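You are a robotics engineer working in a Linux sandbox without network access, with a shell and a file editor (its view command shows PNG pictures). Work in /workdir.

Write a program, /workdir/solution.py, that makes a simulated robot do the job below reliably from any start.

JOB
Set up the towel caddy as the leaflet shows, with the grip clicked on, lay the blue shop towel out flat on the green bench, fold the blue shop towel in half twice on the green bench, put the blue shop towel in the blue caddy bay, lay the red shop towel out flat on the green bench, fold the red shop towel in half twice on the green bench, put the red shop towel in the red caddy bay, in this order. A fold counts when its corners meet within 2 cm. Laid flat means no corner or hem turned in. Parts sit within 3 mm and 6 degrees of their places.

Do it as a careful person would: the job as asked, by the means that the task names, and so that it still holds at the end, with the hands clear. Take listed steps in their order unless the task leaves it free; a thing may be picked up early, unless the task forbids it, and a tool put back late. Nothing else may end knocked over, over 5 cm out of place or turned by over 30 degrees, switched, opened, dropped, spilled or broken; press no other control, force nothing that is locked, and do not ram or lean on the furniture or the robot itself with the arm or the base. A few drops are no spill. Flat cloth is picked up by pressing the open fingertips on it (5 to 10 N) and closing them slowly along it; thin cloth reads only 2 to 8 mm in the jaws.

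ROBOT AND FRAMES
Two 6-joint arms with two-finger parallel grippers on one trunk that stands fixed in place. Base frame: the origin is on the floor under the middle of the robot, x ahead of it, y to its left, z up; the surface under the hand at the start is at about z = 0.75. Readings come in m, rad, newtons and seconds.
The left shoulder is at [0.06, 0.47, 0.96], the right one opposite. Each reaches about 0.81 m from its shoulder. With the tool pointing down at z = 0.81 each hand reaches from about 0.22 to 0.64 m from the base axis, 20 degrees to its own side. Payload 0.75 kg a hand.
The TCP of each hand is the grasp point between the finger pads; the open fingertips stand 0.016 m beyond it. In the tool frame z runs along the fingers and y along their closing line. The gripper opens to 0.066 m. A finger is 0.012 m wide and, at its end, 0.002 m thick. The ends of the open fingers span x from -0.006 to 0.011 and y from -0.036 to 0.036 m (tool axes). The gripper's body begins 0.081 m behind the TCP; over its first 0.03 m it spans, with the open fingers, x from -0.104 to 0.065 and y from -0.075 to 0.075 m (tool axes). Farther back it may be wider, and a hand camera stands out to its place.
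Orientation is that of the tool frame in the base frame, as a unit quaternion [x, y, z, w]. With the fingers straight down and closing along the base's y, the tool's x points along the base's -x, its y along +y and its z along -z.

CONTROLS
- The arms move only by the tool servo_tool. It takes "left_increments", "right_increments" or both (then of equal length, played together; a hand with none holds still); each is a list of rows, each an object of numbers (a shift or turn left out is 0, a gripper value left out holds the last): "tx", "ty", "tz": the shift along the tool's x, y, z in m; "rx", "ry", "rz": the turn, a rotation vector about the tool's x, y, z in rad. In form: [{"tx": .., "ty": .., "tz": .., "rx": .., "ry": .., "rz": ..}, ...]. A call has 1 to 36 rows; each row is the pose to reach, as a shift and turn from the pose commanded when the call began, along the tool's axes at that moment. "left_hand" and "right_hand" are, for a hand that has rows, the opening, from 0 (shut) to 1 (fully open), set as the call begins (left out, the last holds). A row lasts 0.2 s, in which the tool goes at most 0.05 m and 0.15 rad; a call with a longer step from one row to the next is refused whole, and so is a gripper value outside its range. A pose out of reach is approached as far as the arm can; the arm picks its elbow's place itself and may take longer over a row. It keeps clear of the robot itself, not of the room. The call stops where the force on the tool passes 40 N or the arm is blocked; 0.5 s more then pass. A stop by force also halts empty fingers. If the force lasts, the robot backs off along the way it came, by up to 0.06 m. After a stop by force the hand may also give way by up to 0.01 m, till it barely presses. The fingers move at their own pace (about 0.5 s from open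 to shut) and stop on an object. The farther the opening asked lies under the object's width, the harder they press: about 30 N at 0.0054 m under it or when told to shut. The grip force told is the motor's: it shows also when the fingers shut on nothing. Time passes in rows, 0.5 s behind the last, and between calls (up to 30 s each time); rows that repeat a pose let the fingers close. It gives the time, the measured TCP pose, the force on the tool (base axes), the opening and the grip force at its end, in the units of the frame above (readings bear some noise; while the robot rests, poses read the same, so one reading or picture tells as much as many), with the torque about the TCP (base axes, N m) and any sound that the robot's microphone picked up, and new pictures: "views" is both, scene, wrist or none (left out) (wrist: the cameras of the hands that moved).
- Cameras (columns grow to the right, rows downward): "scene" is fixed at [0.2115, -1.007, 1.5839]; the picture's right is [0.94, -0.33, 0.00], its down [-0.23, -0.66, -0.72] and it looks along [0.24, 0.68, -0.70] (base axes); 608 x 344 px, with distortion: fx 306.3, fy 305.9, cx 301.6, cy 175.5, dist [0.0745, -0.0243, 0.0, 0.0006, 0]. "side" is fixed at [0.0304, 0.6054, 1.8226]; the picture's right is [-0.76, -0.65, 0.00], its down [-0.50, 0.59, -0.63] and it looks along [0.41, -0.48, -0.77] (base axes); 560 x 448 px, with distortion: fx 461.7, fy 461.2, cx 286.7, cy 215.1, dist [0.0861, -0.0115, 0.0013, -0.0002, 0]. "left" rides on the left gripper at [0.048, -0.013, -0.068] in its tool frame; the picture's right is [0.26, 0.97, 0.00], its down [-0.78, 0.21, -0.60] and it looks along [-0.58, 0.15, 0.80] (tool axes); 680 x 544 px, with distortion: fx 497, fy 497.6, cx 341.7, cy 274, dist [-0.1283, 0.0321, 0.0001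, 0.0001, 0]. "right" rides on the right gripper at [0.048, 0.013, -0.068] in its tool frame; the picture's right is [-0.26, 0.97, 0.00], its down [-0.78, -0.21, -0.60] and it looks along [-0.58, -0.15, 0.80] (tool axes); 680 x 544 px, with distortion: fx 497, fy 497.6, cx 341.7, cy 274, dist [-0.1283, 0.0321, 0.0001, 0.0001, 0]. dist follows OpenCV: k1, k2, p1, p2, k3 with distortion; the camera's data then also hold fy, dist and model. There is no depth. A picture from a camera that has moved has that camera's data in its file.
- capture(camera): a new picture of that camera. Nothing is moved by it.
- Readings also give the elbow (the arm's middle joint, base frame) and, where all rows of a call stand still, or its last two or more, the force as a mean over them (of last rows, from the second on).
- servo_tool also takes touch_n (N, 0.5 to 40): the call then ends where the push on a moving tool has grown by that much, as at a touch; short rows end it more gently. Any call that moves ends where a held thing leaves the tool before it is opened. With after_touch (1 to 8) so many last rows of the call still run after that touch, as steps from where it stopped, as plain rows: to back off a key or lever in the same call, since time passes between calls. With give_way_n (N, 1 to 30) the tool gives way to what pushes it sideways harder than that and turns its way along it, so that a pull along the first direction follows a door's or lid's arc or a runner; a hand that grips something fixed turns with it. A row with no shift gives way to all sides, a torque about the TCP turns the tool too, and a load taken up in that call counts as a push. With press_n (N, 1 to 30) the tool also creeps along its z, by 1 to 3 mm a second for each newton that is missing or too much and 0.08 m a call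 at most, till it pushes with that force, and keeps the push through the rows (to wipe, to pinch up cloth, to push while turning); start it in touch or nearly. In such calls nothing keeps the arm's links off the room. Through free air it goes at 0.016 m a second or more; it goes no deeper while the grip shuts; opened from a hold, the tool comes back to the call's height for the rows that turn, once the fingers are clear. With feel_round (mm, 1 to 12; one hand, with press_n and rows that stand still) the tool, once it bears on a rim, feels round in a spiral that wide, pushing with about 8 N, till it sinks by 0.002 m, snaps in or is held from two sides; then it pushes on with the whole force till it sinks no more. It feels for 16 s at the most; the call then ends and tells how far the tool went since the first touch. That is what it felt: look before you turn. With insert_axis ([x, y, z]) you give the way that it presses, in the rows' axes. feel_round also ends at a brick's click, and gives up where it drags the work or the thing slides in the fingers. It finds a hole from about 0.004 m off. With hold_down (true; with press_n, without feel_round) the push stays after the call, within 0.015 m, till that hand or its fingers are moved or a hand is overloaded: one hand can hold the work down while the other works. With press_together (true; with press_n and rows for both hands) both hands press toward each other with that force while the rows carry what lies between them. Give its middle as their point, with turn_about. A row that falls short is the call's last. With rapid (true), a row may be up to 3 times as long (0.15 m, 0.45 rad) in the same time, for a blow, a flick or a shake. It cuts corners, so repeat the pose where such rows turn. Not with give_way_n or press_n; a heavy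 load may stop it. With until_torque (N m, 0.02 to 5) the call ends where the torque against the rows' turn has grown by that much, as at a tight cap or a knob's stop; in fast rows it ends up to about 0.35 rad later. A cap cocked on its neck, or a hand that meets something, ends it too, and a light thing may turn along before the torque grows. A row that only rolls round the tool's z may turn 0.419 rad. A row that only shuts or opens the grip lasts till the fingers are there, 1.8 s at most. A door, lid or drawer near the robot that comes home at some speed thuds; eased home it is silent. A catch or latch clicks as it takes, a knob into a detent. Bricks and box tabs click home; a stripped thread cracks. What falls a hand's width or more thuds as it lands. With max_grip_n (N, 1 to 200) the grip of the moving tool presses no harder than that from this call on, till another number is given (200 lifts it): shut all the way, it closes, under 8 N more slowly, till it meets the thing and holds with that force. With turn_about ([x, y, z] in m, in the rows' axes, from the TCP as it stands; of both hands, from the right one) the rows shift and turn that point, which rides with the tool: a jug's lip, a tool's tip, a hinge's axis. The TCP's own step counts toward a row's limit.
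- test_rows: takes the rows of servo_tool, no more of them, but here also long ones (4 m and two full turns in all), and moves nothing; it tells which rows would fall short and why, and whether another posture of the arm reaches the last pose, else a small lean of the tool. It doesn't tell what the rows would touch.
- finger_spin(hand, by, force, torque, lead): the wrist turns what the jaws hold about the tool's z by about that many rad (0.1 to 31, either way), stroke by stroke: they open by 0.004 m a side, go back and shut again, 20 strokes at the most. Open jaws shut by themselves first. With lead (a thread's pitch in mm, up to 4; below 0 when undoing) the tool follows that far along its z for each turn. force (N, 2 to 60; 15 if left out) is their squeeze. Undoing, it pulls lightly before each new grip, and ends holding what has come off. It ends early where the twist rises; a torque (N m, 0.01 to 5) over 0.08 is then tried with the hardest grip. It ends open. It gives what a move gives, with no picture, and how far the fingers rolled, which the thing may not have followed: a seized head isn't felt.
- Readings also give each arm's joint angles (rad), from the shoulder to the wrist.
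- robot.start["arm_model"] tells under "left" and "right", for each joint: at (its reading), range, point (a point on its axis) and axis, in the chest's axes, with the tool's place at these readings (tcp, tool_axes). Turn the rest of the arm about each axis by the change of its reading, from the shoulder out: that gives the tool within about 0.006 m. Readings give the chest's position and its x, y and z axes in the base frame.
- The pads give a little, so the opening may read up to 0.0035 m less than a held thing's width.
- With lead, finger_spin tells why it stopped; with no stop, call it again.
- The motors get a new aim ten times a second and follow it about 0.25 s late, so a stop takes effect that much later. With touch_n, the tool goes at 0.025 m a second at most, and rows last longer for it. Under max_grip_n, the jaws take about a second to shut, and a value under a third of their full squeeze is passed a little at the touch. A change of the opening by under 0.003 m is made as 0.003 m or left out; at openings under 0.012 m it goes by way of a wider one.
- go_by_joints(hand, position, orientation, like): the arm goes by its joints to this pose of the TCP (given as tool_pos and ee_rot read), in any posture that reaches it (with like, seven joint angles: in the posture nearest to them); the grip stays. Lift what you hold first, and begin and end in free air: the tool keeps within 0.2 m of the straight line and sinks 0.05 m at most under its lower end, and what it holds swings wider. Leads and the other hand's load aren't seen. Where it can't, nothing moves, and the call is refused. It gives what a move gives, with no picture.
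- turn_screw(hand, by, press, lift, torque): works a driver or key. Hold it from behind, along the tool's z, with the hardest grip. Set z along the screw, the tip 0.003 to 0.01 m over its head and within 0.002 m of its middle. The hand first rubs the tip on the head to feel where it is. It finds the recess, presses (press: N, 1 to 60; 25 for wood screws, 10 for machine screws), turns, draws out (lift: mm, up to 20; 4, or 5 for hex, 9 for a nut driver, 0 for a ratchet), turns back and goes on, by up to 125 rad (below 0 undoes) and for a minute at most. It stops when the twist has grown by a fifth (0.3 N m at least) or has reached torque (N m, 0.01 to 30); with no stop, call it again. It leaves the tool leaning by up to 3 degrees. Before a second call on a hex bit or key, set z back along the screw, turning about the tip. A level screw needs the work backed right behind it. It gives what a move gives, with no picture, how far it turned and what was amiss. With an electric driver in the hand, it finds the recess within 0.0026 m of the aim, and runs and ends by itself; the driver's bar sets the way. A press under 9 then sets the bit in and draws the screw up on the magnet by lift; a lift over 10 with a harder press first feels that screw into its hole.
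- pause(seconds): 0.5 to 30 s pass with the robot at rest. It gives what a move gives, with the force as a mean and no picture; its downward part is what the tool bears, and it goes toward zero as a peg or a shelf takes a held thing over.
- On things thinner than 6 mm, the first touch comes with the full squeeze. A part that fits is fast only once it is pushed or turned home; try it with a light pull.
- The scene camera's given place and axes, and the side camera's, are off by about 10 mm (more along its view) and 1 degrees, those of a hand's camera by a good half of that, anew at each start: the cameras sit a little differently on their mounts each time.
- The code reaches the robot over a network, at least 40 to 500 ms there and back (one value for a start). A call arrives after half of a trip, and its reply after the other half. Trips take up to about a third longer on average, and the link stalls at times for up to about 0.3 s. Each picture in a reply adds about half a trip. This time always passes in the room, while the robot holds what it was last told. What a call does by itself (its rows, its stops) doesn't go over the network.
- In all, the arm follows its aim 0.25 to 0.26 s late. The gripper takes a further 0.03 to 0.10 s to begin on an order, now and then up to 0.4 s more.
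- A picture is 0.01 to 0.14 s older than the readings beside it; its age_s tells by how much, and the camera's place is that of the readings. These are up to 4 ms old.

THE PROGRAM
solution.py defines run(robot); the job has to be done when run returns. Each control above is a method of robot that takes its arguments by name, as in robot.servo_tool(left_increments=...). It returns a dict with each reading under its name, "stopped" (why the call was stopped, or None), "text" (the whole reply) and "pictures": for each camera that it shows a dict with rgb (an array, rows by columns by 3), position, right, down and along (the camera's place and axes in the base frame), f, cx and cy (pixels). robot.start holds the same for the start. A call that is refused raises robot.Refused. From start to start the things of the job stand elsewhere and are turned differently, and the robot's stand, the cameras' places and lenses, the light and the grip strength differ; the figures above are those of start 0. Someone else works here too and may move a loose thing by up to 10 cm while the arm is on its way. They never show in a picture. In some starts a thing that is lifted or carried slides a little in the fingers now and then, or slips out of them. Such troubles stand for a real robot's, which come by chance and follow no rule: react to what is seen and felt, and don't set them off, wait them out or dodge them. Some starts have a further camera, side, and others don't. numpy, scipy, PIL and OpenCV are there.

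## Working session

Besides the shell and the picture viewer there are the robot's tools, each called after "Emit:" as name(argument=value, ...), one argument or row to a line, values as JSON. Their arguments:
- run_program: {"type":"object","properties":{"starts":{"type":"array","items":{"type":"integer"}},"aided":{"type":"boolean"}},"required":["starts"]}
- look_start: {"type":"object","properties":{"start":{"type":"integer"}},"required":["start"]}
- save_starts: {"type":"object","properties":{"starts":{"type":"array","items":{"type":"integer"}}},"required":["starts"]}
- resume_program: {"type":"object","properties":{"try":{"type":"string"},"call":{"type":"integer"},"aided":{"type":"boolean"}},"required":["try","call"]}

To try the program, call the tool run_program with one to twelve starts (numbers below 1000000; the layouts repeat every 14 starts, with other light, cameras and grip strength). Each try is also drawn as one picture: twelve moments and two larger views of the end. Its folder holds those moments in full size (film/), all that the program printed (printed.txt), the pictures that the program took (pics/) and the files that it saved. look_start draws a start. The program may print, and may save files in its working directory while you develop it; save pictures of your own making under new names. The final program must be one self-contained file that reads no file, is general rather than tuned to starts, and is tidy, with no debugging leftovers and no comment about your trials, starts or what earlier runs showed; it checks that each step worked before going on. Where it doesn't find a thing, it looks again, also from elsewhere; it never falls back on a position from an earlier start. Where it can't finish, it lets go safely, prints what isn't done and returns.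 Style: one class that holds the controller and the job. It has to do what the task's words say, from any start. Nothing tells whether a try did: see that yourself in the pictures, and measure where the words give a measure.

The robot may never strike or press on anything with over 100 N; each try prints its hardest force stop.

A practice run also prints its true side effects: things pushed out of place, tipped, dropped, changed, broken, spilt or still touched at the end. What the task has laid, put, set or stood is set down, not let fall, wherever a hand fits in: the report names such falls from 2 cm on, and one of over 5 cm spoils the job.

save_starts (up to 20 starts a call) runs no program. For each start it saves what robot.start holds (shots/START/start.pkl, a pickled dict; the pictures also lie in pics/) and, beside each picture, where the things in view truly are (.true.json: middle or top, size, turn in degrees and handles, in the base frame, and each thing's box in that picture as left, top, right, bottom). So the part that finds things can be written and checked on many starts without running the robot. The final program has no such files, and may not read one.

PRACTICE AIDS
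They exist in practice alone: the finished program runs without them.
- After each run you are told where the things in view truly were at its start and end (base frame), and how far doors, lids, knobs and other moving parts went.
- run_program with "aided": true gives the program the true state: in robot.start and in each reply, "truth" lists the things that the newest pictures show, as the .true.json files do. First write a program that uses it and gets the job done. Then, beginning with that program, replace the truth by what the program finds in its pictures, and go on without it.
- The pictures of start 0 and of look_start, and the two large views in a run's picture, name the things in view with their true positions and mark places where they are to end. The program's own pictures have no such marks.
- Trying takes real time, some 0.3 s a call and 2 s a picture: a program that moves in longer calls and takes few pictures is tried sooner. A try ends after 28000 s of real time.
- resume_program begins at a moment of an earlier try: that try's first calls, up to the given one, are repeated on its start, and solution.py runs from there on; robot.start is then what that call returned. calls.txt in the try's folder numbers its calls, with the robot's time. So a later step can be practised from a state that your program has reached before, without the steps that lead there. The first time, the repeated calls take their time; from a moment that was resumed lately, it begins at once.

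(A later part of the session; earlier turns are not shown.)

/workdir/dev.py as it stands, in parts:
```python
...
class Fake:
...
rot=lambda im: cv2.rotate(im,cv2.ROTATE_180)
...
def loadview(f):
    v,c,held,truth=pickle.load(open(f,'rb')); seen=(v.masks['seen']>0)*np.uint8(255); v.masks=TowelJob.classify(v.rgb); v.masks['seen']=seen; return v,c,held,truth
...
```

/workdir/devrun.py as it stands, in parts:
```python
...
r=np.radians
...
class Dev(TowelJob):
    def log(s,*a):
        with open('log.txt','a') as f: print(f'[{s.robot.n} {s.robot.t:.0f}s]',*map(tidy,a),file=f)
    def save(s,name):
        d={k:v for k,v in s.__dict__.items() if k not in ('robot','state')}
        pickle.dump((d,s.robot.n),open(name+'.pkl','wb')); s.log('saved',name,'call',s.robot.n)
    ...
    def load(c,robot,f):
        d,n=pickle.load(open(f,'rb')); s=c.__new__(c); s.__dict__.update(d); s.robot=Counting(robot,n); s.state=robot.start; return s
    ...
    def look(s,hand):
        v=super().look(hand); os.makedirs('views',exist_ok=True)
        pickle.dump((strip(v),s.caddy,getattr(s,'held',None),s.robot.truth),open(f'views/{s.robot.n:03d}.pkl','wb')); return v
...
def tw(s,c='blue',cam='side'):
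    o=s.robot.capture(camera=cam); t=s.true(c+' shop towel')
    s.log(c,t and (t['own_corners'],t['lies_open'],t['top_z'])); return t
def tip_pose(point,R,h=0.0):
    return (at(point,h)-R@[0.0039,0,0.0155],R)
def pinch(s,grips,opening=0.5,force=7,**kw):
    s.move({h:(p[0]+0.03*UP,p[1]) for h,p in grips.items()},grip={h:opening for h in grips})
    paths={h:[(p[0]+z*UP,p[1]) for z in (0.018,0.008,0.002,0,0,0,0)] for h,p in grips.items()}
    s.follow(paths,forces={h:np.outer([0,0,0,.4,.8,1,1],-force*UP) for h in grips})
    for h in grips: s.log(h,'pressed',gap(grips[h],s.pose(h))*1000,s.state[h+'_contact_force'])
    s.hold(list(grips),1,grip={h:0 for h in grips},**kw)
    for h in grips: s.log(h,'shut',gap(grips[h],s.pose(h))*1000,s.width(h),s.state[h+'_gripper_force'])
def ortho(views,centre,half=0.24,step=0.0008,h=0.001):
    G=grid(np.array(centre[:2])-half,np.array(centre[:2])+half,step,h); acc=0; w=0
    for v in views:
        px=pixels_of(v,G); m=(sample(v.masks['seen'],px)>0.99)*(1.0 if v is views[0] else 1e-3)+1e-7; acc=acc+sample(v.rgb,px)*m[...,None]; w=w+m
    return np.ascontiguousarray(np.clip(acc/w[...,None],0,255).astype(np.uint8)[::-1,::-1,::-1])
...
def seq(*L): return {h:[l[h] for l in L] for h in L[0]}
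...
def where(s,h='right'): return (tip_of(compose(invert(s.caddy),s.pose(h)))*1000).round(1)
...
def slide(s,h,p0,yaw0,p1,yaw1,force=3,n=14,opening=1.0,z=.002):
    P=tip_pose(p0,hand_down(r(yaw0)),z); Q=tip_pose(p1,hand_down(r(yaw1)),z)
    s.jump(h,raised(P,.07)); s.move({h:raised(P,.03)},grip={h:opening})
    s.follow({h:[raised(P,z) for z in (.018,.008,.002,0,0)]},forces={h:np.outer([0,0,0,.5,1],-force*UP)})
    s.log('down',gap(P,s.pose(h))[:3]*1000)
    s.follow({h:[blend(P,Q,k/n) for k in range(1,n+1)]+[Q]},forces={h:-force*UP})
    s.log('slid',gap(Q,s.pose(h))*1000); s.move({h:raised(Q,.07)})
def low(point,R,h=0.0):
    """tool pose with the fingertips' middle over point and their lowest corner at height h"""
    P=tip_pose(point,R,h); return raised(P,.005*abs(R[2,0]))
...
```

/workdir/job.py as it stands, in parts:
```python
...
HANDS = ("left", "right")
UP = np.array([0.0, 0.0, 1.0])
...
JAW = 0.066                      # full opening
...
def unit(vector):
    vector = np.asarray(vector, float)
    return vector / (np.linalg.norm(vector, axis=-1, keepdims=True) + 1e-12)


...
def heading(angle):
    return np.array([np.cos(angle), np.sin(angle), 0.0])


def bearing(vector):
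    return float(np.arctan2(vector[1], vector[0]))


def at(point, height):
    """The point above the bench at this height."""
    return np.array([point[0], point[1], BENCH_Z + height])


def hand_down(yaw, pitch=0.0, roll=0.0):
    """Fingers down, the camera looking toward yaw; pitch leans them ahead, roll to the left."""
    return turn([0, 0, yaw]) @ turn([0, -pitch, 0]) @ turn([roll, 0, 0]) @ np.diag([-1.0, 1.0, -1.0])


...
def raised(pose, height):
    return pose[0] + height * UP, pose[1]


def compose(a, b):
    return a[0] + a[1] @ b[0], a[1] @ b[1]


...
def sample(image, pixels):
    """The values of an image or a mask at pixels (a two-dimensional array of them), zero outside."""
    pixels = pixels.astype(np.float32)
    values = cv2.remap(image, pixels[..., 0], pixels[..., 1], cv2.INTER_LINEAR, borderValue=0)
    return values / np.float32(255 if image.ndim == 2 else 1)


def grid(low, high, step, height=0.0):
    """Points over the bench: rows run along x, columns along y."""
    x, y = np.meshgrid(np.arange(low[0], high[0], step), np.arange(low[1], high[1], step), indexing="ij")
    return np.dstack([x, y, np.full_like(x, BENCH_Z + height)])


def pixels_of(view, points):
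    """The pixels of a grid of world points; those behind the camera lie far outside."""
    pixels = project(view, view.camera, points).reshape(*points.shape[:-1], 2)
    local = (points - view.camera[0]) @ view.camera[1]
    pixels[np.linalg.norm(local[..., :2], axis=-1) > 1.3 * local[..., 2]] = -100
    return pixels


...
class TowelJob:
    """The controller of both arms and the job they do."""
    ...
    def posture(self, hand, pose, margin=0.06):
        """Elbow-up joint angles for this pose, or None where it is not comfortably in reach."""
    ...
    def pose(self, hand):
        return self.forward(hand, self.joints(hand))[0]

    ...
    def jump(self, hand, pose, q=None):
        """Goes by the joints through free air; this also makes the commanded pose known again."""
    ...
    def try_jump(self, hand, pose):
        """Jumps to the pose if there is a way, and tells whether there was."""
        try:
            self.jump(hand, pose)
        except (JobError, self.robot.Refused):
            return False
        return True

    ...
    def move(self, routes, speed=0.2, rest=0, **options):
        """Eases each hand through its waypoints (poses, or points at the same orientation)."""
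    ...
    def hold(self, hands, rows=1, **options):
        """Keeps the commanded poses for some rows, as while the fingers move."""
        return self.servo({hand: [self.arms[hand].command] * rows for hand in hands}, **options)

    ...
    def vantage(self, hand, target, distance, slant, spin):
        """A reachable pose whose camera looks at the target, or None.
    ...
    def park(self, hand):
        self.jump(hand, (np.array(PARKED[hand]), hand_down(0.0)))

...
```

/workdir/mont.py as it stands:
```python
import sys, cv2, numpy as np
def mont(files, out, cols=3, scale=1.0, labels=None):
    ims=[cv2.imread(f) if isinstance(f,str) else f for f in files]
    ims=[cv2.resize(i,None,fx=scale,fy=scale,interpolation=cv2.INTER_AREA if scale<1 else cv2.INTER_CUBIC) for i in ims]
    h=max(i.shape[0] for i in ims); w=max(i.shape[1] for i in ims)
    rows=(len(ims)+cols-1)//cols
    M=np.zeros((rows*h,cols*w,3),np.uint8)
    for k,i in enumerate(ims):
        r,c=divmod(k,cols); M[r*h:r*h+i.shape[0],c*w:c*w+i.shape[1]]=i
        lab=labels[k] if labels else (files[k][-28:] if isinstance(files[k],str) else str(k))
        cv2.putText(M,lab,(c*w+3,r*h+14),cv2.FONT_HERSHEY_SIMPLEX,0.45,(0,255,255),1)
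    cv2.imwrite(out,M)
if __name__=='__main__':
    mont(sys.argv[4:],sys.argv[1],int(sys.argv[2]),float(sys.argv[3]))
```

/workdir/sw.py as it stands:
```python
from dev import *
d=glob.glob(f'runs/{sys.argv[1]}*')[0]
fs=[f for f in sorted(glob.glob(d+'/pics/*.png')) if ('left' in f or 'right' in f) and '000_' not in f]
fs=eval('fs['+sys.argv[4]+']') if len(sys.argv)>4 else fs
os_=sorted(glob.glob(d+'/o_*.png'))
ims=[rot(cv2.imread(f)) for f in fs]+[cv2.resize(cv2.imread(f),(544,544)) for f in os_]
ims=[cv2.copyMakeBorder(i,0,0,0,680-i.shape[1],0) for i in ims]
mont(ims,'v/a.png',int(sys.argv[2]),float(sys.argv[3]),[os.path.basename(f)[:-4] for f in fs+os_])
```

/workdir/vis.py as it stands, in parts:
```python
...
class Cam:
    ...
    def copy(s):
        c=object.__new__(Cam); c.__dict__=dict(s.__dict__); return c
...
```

View /workdir/v/a.png

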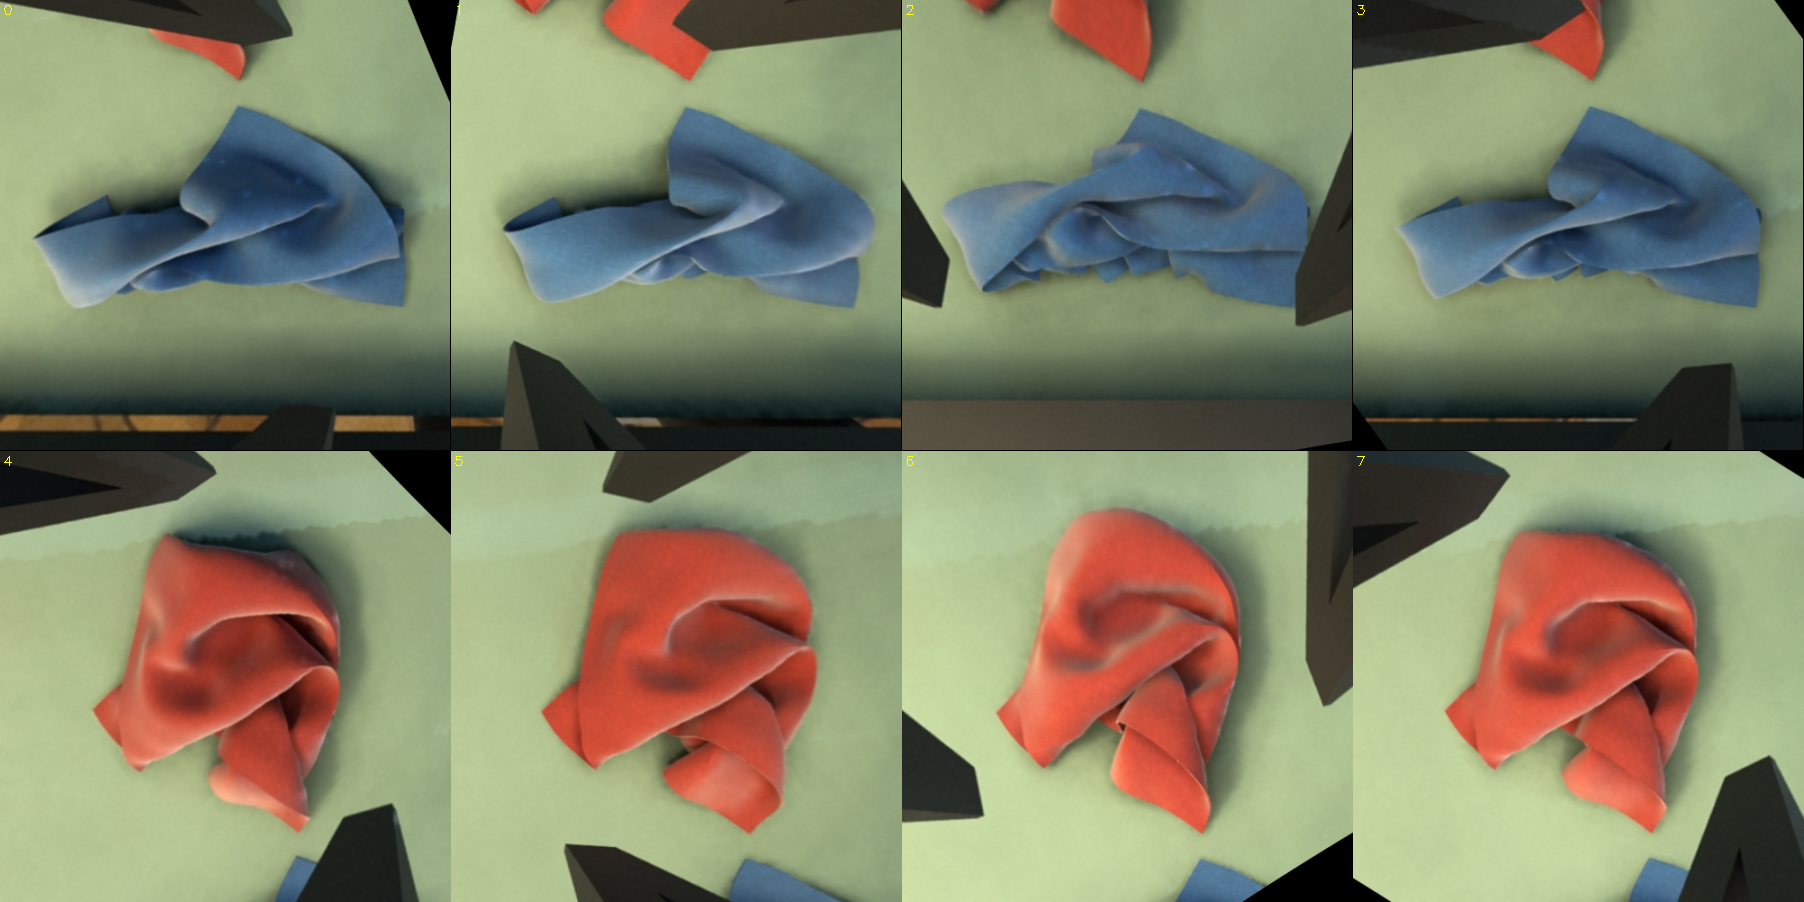

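```bash
cd /workdir && cat >> devrun.py <<'E'
def views3(s,c=(.41,-.02),d=.42):
    V=[]
    for h,L in (('left',(((-.3,.5),2.0),((-.35,-.45),0.5))),('right',(((-.3,-.5),-2.0),))):
        for slant,spin in L:
            P=s.vantage(h,at(c,0),d,slant,spin)
            s.log(h,slant,spin,P is not None and (compose(P,s.arms[h].mount)[0]))
            if P is not None and s.try_jump(h,P): V.append(s.look(h))
        s.park(h)
    return V
E
cat > t15.py <<'E'
from dev import *
s=TowelJob(Fake(0))
for c in ((.41,-.02),(.35,-.02)):
  for h,L in (('left',(((-.3,.5),2.0),((-.3,.6),2.5),((-.1,.6),2.5),((-.35,-.45),0.5),((-.35,-.45),1.5))),('right',(((-.3,-.5),-2.0),))):
    for slant,spin in L:
      for d in (.38,.44):
        P=s.vantage(h,at(c,0),d,slant,spin)
        print(c,h,slant,spin,d,P is not None and ((compose(P,s.arms[h].mount)[0]-at(c,0))*1000,np.degrees(s.posture(h,P))))
E
python3 t15.py
```

```text
(0.41, -0.02) left (-0.3, 0.5) 2.0 0.38 (array([ 76.3, 175.5, 328.3]), array([21.2, 40.1, 62.4, 65.7, 91.3, 56.8]))
(0.41, -0.02) left (-0.3, 0.5) 2.0 0.44 (array([ 88.4, 203.2, 380.1]), array([18. , 38.8, 54.8, 65.8, 97.9, 63.7]))
(0.41, -0.02) left (-0.3, 0.6) 2.5 0.38 (array([ 99.1, 187.1, 315.6]), array([19.7, 30.8, 81.4, 72.4, 71.7, 76.2]))
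(0.41, -0.02) left (-0.3, 0.6) 2.5 0.44 (array([114.7, 216.6, 365.4]), array([15.8, 28.8, 74.8, 69.4, 78.1, 83.3]))
(0.41, -0.02) left (-0.1, 0.6) 2.5 0.38 (array([139.7, 139.6, 324.7]), array([22.9, 43.1, 54.2, 62. , 79.1, 98.9]))
(0.41, -0.02) left (-0.1, 0.6) 2.5 0.44 (array([161.7, 161.7, 375.9]), array([ 21.1,  39.3,  49.1,  56. ,  78.4, 117.7]))
(0.41, -0.02) left (-0.35, -0.45) 0.5 0.38 (array([-188. ,    7.7,  330.1]), array([64.5, 36.5, 46.1,  7.7, 97.3, 53.2]))
(0.41, -0.02) left (-0.35, -0.45) 0.5 0.44 (array([-233. ,   38.9,  371.2]), array([ 69.6,  30.2,  48.3,   2.9, 104.7,  43.9]))
(0.41, -0.02) left (-0.35, -0.45) 1.5 0.38 (array([-188. ,    7.7,  330.1]), array([63.3, 20.9, 74.1, 11.7, 66.9, 75.1]))
(0.41, -0.02) left (-0.35, -0.45) 1.5 0.44 (array([-217.7,    8.9,  382.2]), array([66.6, 17.8, 68.8, 10. , 74.5, 80.2]))
(0.41, -0.02) right (-0.3, -0.5) -2.0 0.38 (array([  69.1, -178.5,  328.3]), array([16.9, 34.4, 72.8, 65.1, 91.2, 51.7]))
(0.41, -0.02) right (-0.3, -0.5) -2.0 0.44 (array([  80. , -206.7,  380.1]), array([13.5, 32.6, 65.8, 64.8, 98. , 58.3]))
(0.35, -0.02) left (-0.3, 0.5) 2.0 0.38 (array([ 91.1, 168.3, 328.3]), array([24.1, 34.2, 73. , 65.1, 91.2, 51.8]))
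(0.35, -0.02) left (-0.3, 0.5) 2.0 0.44 (array([105.5, 194.9, 380.1]), array([20.7, 32.4, 66. , 64.8, 97.9, 58.3]))
(0.35, -0.02) left (-0.3, 0.6) 2.5 0.38 (array([114.8, 177.9, 315.6]), array([22.3, 26.1, 89.5, 72.7, 72.8, 72.1]))
(0.35, -0.02) left (-0.3, 0.6) 2.5 0.44 (array([132.9, 206. , 365.4]), array([18.2, 23.9, 82.9, 69.5, 79.2, 79.4]))
(0.35, -0.02) left (-0.1, 0.6) 2.5 0.38 (array([151.1, 127.1, 324.7]), array([25.9, 36.4, 66.4, 62.8, 78.3, 93.1]))
(0.35, -0.02) left (-0.1, 0.6) 2.5 0.44 (array([175. , 147.2, 375.9]), array([ 22.9,  38.1,  53.5,  61.3,  86.2, 101.6]))
(0.35, -0.02) left (-0.35, -0.45) 0.5 0.38 (array([-186.7,   23.8,  330.1]), array([ 71.8,  35.6,  47.7,   3.2, 105. ,  41.5]))
(0.35, -0.02) left (-0.35, -0.45) 0.5 0.44 (array([-228.8,   58.7,  371.2]), array([ 78. ,  28.8,  51.4,  -2.9, 111. ,  32.1]))
(0.35, -0.02) left (-0.35, -0.45) 1.5 0.38 (array([-186.7,   23.8,  330.1]), array([68.9, 14.4, 83.8, 11.8, 63.6, 75.1]))
(0.35, -0.02) left (-0.35, -0.45) 1.5 0.44 (array([-216.2,   27.6,  382.2]), array([72.5, 11. , 78.6,  9.9, 71.4, 80.7]))
(0.35, -0.02) right (-0.3, -0.5) -2.0 0.38 (array([  84.6, -171.7,  328.3]), array([19.5, 29. , 82.1, 64.2, 91.6, 47.2]))
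(0.35, -0.02) right (-0.3, -0.5) -2.0 0.44 (array([  97.9, -198.8,  380.1]), array([16. , 26.9, 75.4, 63.7, 98.6, 53.7]))
```

```bash
cd /workdir && cat >> devrun.py <<'E'
def views3(s,c=(.41,-.02),d=.43,h='left',park=True):
    V=[]
    for slant,spin in (((.3,.6),2.5),((-.6,.25),-1.0),((-.1,-.45),1.5)):
        P=s.vantage(h,at(c,0),d,slant,spin)
        s.log(h,slant,spin,P is not None and (compose(P,s.arms[h].mount)[0]-at(c,0)))
        if P is not None and s.try_jump(h,P): V.append(s.look(h))
    if park: s.park(h)
    step=.25/300; im=ortho(V,at(c,0),.25,step); t=tw(s)
    cv2.imwrite(f'o_{s.robot.n:03d}.png',im)
    return V,t
def cpinch(s,G,w=.026,inset=.018,pitch=15,force=6):
    """G: hand->(corner, inward angle)"""
    P={h:low(np.array([*c[:2],0])+inset*heading(a),hand_down(a,r(pitch))) for h,(c,a) in G.items()}
    for h in P: s.jump(h,raised(P[h],.09))
    pinch(s,P,w/JAW,force=force,max_grip_n=30)
    return P
def both(x,z,half,yaw,pitch=10,yc=-.02):
    return {h:tip_pose([x,yc+sd*half],hand_down(-sd*r(yaw),r(pitch)),z) for h,sd in (('left',1),('right',-1))}
E
cat > solution.py <<'E'
import sys; sys.path.insert(0,'/workdir')
from devrun import *
@guarded
def run(robot):
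    s=Dev.load(robot,'/workdir/runs/012_start0/flat.pkl')
    V,t=views3(s); C=np.array(t['own_corners']); c=C.mean(0)
    slide(s,'left',c,-20,[.39,-.02],-10,n=10); s.park('left')
    V,t=views3(s); C=np.array(t['own_corners']); c=C.mean(0)
    cpinch(s,{'left':(C[0],bearing(c-C[0])),'right':(C[1],bearing(c-C[1]))}); s.look('left'); s.look('right')
    s.move(seq(both(.44,.06,.122,135),both(.33,.22,.122,135),both(.25,.31,.124,120),both(.225,.30,.124,120)),rest=3); s.look('left'); tw(s)
    s.move(seq(*[both(.225+dx,z,.124,yaw) for dx,z,yaw in ((0,.27,120),(.05,.25,125),(.11,.22,135),(.17,.16,135),(.23,.085,135),(.27,.035,135),(.31,.006,135))]),speed=.15); tw(s)
    s.hold(HANDS,3,grip={h:.4 for h in HANDS}); s.move({h:s.pose(h)[0]+.1*UP for h in HANDS}); s.hold(HANDS,1,grip={h:1 for h in HANDS})
    s.park('right'); views3(s); s.save('flat2')
E
python3 dry.py "[[.48,.12,.751],[.44,-.14,.751],[.25,-.14,.751],[.28,.11,.751]]"
```

```text
FAILED see log
dry done 40.400000000000006
Traceback (most recent call last):
  File "/workdir/devrun.py", line 54, in run
    try: f(robot)
  File "/workdir/solution.py", line 11, in run
    s.move(seq(*[both(.225+dx,z,.124,yaw) for dx,z,yaw in ((0,.27,120),(.05,.25,125),(.11,.22,135),(.17,.16,135),(.23,.085,135),(.27,.035,135),(.31,.006,135))]),speed=.15); tw(s)
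  File "/workdir/job.py", line 405, in move
    return self.follow(paths, **options)
  File "/workdir/devrun.py", line 36, in follow
    o=super().follow(paths,*a,**k)
  File "/workdir/job.py", line 383, in follow
    commands[hand], arm.way = self.commands(hand, path, np.broadcast_to(push, (len(path), 3)))
  File "/workdir/job.py", line 313, in commands
    raise JobError(f"the {hand} hand cannot reach {np.round(pose[0], 2)}")
job.JobError: the left hand cannot reach [0.53 0.1  0.77]
```

```bash
cd /workdir && sed -i 's/both(.225+dx,z,.124,yaw) for dx,z,yaw in ((0,.27,120),(.05,.25,125),(.11,.22,135),(.17,.16,135),(.23,.085,135),(.27,.035,135),(.31,.006,135))/both(.225+dx,z,.124,yaw,yc=-.01) for dx,z,yaw in ((0,.27,120),(.05,.25,120),(.11,.22,120),(.17,.16,120),(.23,.085,120),(.27,.035,120),(.30,.006,120))/' solution.py && python3 dry.py "[[.48,.12,.751],[.44,-.14,.751],[.25,-.14,.751],[.28,.11,.751]]"
```

```text
dry done 58.800000000000004
```

Emit:
resume_program(
  try="012_start0",
  call=63,
  aided=true,
)

```text
start 0: the program ran to its end; ended at 206 s after 46 calls; force stops 0; side effects: none; picture: runs/032_start0/film.png
truly, at the start (base frame, m): towel caddy middle [0.417, -0.388, 0.772], turned -86.0 degrees; caddy divider middle [0.607, -0.374, 0.792], turned -86.0 degrees; blue name clip middle [0.28, -0.398, 0.776], turned -86.0 degrees; red name clip middle [0.375, -0.391, 0.776], turned -86.0 degrees; divider grip middle [0.467, -0.384, 0.769], turned -86.0 degrees; blue shop towel middle [0.297, 0.231, 0.768], its own corners [[0.32, 0.31, 0.751], [0.263, 0.245, 0.751], [0.245, 0.111, 0.751], [0.38, 0.222, 0.751]], 24% lying open; green bench top [0.52, -0.05, 0.75], turned -90.0 degrees; blue caddy bay top [0.318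, -0.395, 0.756], turned -86.0 degrees; red shop towel middle [0.499, 0.257, 0.767], its own corners [[0.396, 0.22, 0.752], [0.456, 0.223, 0.751], [0.594, 0.3, 0.751], [0.478, 0.359, 0.751]], 28% lying open; red caddy bay top [0.511, -0.381, 0.756], turned -86.0 degrees
truly, at the end (base frame, m): towel caddy middle [0.417, -0.388, 0.772], turned -86.0 degrees; caddy divider middle [0.607, -0.374, 0.792], turned -86.0 degrees; blue name clip middle [0.28, -0.398, 0.776], turned -86.0 degrees; red name clip middle [0.375, -0.391, 0.776], turned -86.0 degrees; divider grip middle [0.467, -0.384, 0.769], turned -86.0 degrees; blue shop towel middle [0.36, 0.076, 0.759], its own corners [[0.54, 0.116, 0.766], [0.307, 0.156, 0.751], [0.35, -0.025, 0.764], [0.294, 0.164, 0.751]], 45% lying open; green bench top [0.52, -0.05, 0.75], turned -90.0 degrees; blue caddy bay top [0.318, -0.395, 0.756], turned -86.0 degrees; red shop towel middle [0.499, 0.257, 0.767], its own corners [[0.396, 0.22, 0.752], [0.456, 0.223, 0.751], [0.594, 0.3, 0.751], [0.478, 0.359, 0.751]], 28% lying open; red caddy bay top [0.511, -0.381, 0.756], turned -86.0 degrees; mug middle [0.39, -0.77, 0.972], turned -120.0 degrees; mug middle [0.57, -0.75, 0.972], turned -160.0 degrees
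```

```bash
cd /workdir && cut -c1-260 runs/032_start0/log.txt; python3 sw.py 032 5 0.5
```

```text
[63 0s] left [0.3, 0.6] 2.5 [0.158, 0.158, 0.367]
[65 120s] left [-0.6, 0.25] -1.0 [-0.0524, 0.228, 0.361]
[67 124s] left [-0.1, -0.45] 1.5 [-0.186, -0.0381, 0.386]
[71 130s] blue [[[0.467, 0.125, 0.751], [0.429, -0.144, 0.751], [0.241, -0.144, 0.76], [0.273, 0.113, 0.764]], 0.78, 0.773]
[74 137s] down [-0.941, 1.2, -1.7]
[75 140s] slid [-2.0, -1.1, -1.8, 4.6, 8.2, -2.9]
[77 145s] left [0.3, 0.6] 2.5 [0.158, 0.158, 0.367]
[79 147s] left [-0.6, 0.25] -1.0 [-0.0524, 0.228, 0.361]
[81 151s] left [-0.1, -0.45] 1.5 [-0.186, -0.0381, 0.386]
[85 158s] blue [[[0.481, 0.131, 0.751], [0.478, -0.141, 0.751], [0.295, -0.166, 0.759], [0.29, 0.093, 0.764]], 0.8, 0.772]
[89 167s] left pressed [-0.026, 1.2, -0.85, 6.8, 0.152, 0.0982] [-7.4, 6.1, 17.1]
[89 167s] right pressed [0.521, -0.374, 1.0, -0.842, -4.3, 2.0] [11.0, 5.9, 20.9]
[90 173s] left shut [0.0767, 0.854, -0.742, 4.1, 0.922, 0.178] 0.0021 29.5
[90 173s] right shut [0.242, 0.614, 1.3, 2.8, -6.3, 3.2] 0.0 6.1
[95 178s] blue [[[0.233, 0.116, 1.1], [0.189, 0.144, 0.81], [0.282, -0.034, 0.762], [0.179, 0.179, 0.817]], 0.18, 1.1]
[97 183s] blue [[[0.533, 0.124, 0.767], [0.307, 0.156, 0.751], [0.351, -0.025, 0.764], [0.294, 0.164, 0.751]], 0.45, 0.786]
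[101 191s] left [0.3, 0.6] 2.5 [0.158, 0.158, 0.367]
[103 195s] left [-0.6, 0.25] -1.0 [-0.0524, 0.228, 0.361]
[105 198s] left [-0.1, -0.45] 1.5 [-0.186, -0.0381, 0.386]
[109 205s] blue [[[0.54, 0.116, 0.766], [0.307, 0.156, 0.751], [0.35, -0.025, 0.764], [0.294, 0.164, 0.751]], 0.45, 0.785]
[109 205s] saved flat2 call 109
```

View /workdir/v/a.png

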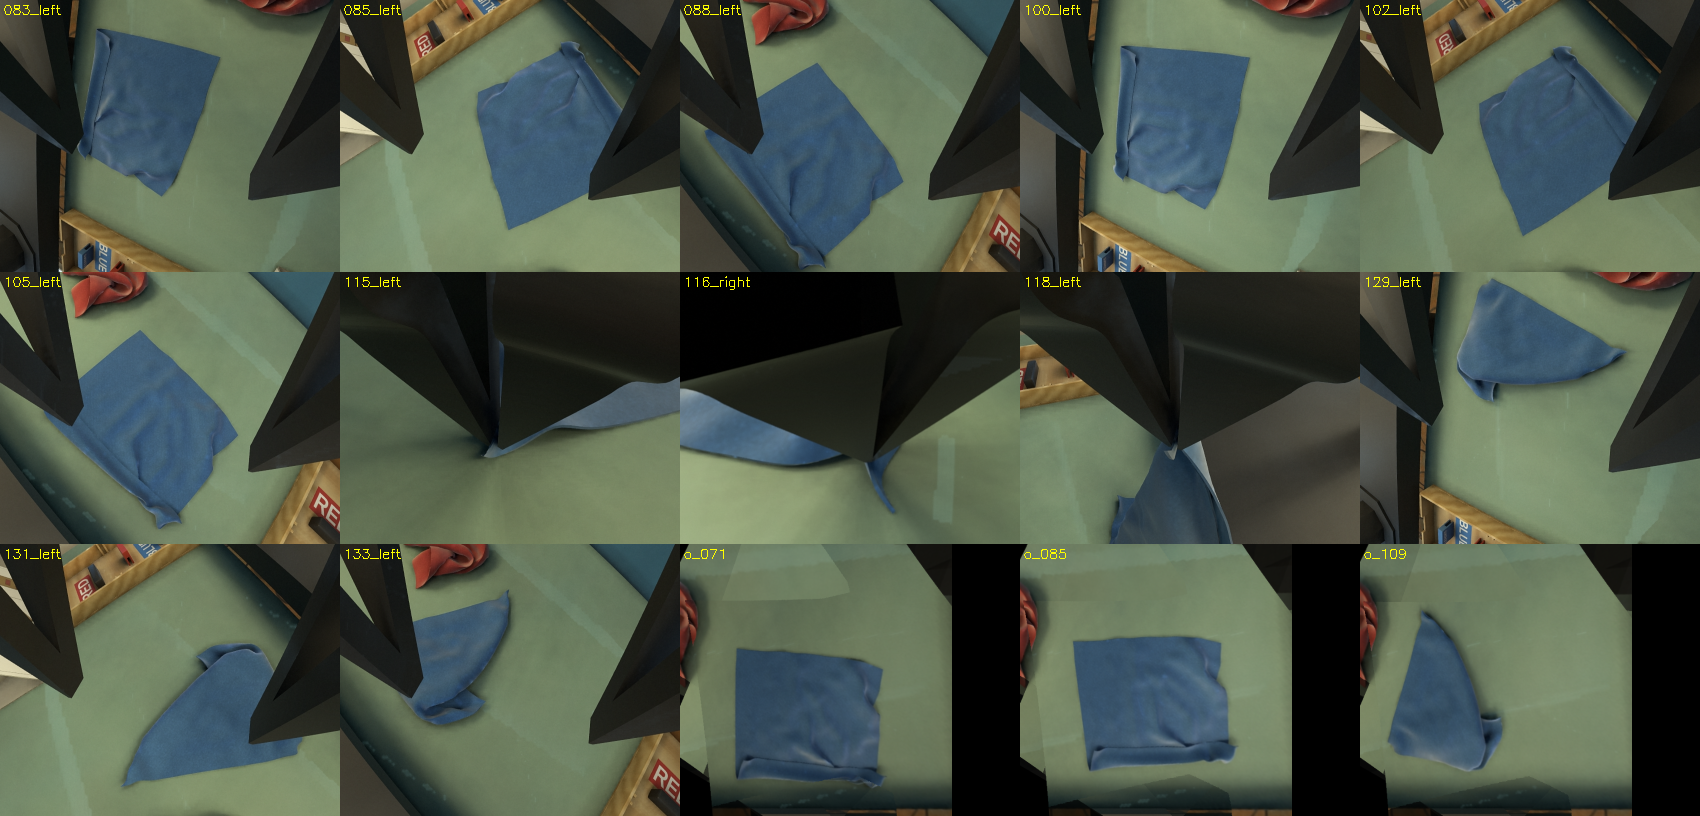

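```bash
cd /workdir && python3 - <<'E'
from dev import *
ims=[rot(cv2.imread(f'runs/032_start0/pics/{k}.png')) for k in ('115_left','116_right')]
ims.append(cv2.resize(cv2.imread('runs/032_start0/o_085.png')[150:500,120:550],None,fx=1.55,fy=1.55))
mont(ims,'v/a.png',3,0.9)
E
sed -n 80,118p runs/032_start0/calls.txt | cut -c1-150 | head -50
```

```text
80 151.1 s go_by_joints
81 151.5 s capture
82 154.8 s go_by_joints
83 155.2 s capture
84 157.8 s go_by_joints
85 158.2 s capture
86 160.9 s go_by_joints
87 163.4 s go_by_joints
88 164.8 s servo_tool
89 167.1 s servo_tool
90 172.8 s servo_tool
91 173.2 s capture
92 173.8 s capture
93 178.1 s servo_tool
94 178.5 s capture
95 179.0 s capture
96 183.3 s servo_tool
97 183.6 s capture
98 185.4 s servo_tool
99 187.1 s servo_tool
100 188.3 s servo_tool
101 190.9 s go_by_joints
102 194.6 s go_by_joints
103 194.9 s capture
104 198.5 s go_by_joints
105 198.9 s capture
106 202.2 s go_by_joints
107 202.5 s capture
108 205.0 s go_by_joints
109 205.5 s capture
```

View /workdir/v/a.png

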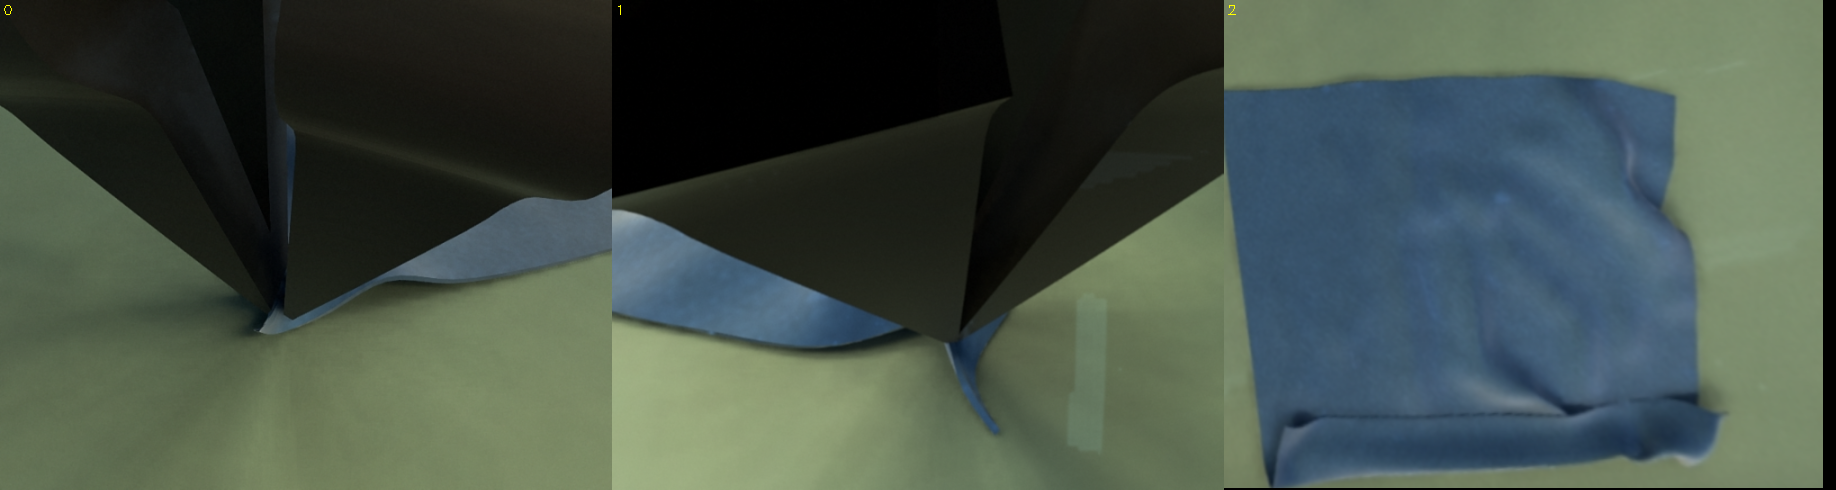

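```bash
cd /workdir
cat > t16.py <<'E'
from dev import *
from scipy import ndimage
def tmap(views,colour,centre,half=.27):
    points=grid(np.array(centre[:2])-half,np.array(centre[:2])+half,.001,.001); votes=[]; lights=[]
    for v in views:
        px=pixels_of(v,points); on,seen,green=(sample(v.masks[k],px) for k in (colour,'seen','green'))
        votes.append(cv2.GaussianBlur(seen*(on-green*(1-on)),(0,0),.8))
        lights.append(np.where(seen*green*(1-on)>.98,sample(v.rgb,px)[...,1],np.nan))
    votes=np.array(votes); outer=votes.max(0)>.3; inner=outer&(votes.min(0)>-.3)
    cs=cv2.findContours(inner.astype(np.uint8),cv2.RETR_EXTERNAL,cv2.CHAIN_APPROX_NONE)[0]; c=max(cs,key=cv2.contourArea)[:,0,::-1].astype(float)
    c=ndimage.gaussian_filter1d(c,1.2,axis=0,mode='wrap'); c=np.vstack([c,c[:1]]); L=np.r_[0,np.cumsum(np.linalg.norm(np.diff(c,axis=0),axis=1))]
    c=np.c_[[np.interp(np.arange(0,L[-1]-.5,1.),L,x) for x in c.T]].T
    if np.cross(c,np.roll(c,-1,0)).sum()<0: c=c[::-1]
    t=unit(np.roll(c,-4,0)-np.roll(c,4,0)); n=np.c_[t[:,1],-t[:,0]]
    def across(img,ks): return np.array([ndimage.map_coordinates(img,(c+k*n).T,order=1) for k in ks])
    par=across(outer.astype(float),np.arange(0,12)).cumprod(0).sum(0)
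    sh=[]
    for l in lights:
        sh.append(np.log(np.nanmean(across(l,(12,14,16)),0)/np.nanmin(across(l,(2,3,4,5)),0)))
    return points,inner,outer,c,par,np.nanmean(sh,0)
import warnings; warnings.simplefilter('ignore')
S=[]
F=sorted(glob.glob('runs/031_start0/views/*.pkl')); S+=[(F[:3],'blue',(.3,.23)),(F[4:7],'red',(.5,.27))]
F=sorted(glob.glob('runs/032_start0/views/*.pkl')); S+=[(F[:3],'blue',(.38,0)),(F[3:6],'blue',(.38,0)),(F[-3:],'blue',(.4,.05))]
ims=[[],[]]
for F,col,cen in S:
    V=[loadview(f)[0] for f in F]; t0=time.time(); P,inner,outer,c,par,sh=tmap(V,col,cen,.19); print(time.time()-t0)
    for k,(val,top) in enumerate(((par,8),(sh,.3))):
        im=np.clip(sample(V[0].rgb,pixels_of(V[0],P)),0,255).astype(np.uint8)[:,:,::-1].copy()//2
        im[outer&~inner]=(90,90,90)
        cols=cv2.applyColorMap(np.clip(np.nan_to_num(val)/top*255,0,255).astype(np.uint8)[:,None],cv2.COLORMAP_JET)[:,0]
        for p,q in zip(c,cols): cv2.circle(im,(int(round(p[1])),int(round(p[0]))),1,q.tolist(),-1)
        ims[k].append(im[::-1,::-1].copy())
mont(ims[0]+ims[1],'v/a.png',5,1)
E
python3 t16.py
```

```text
0.05705666542053223
0.04622793197631836
0.04746651649475098
0.04800295829772949
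0.045165061950683594
```

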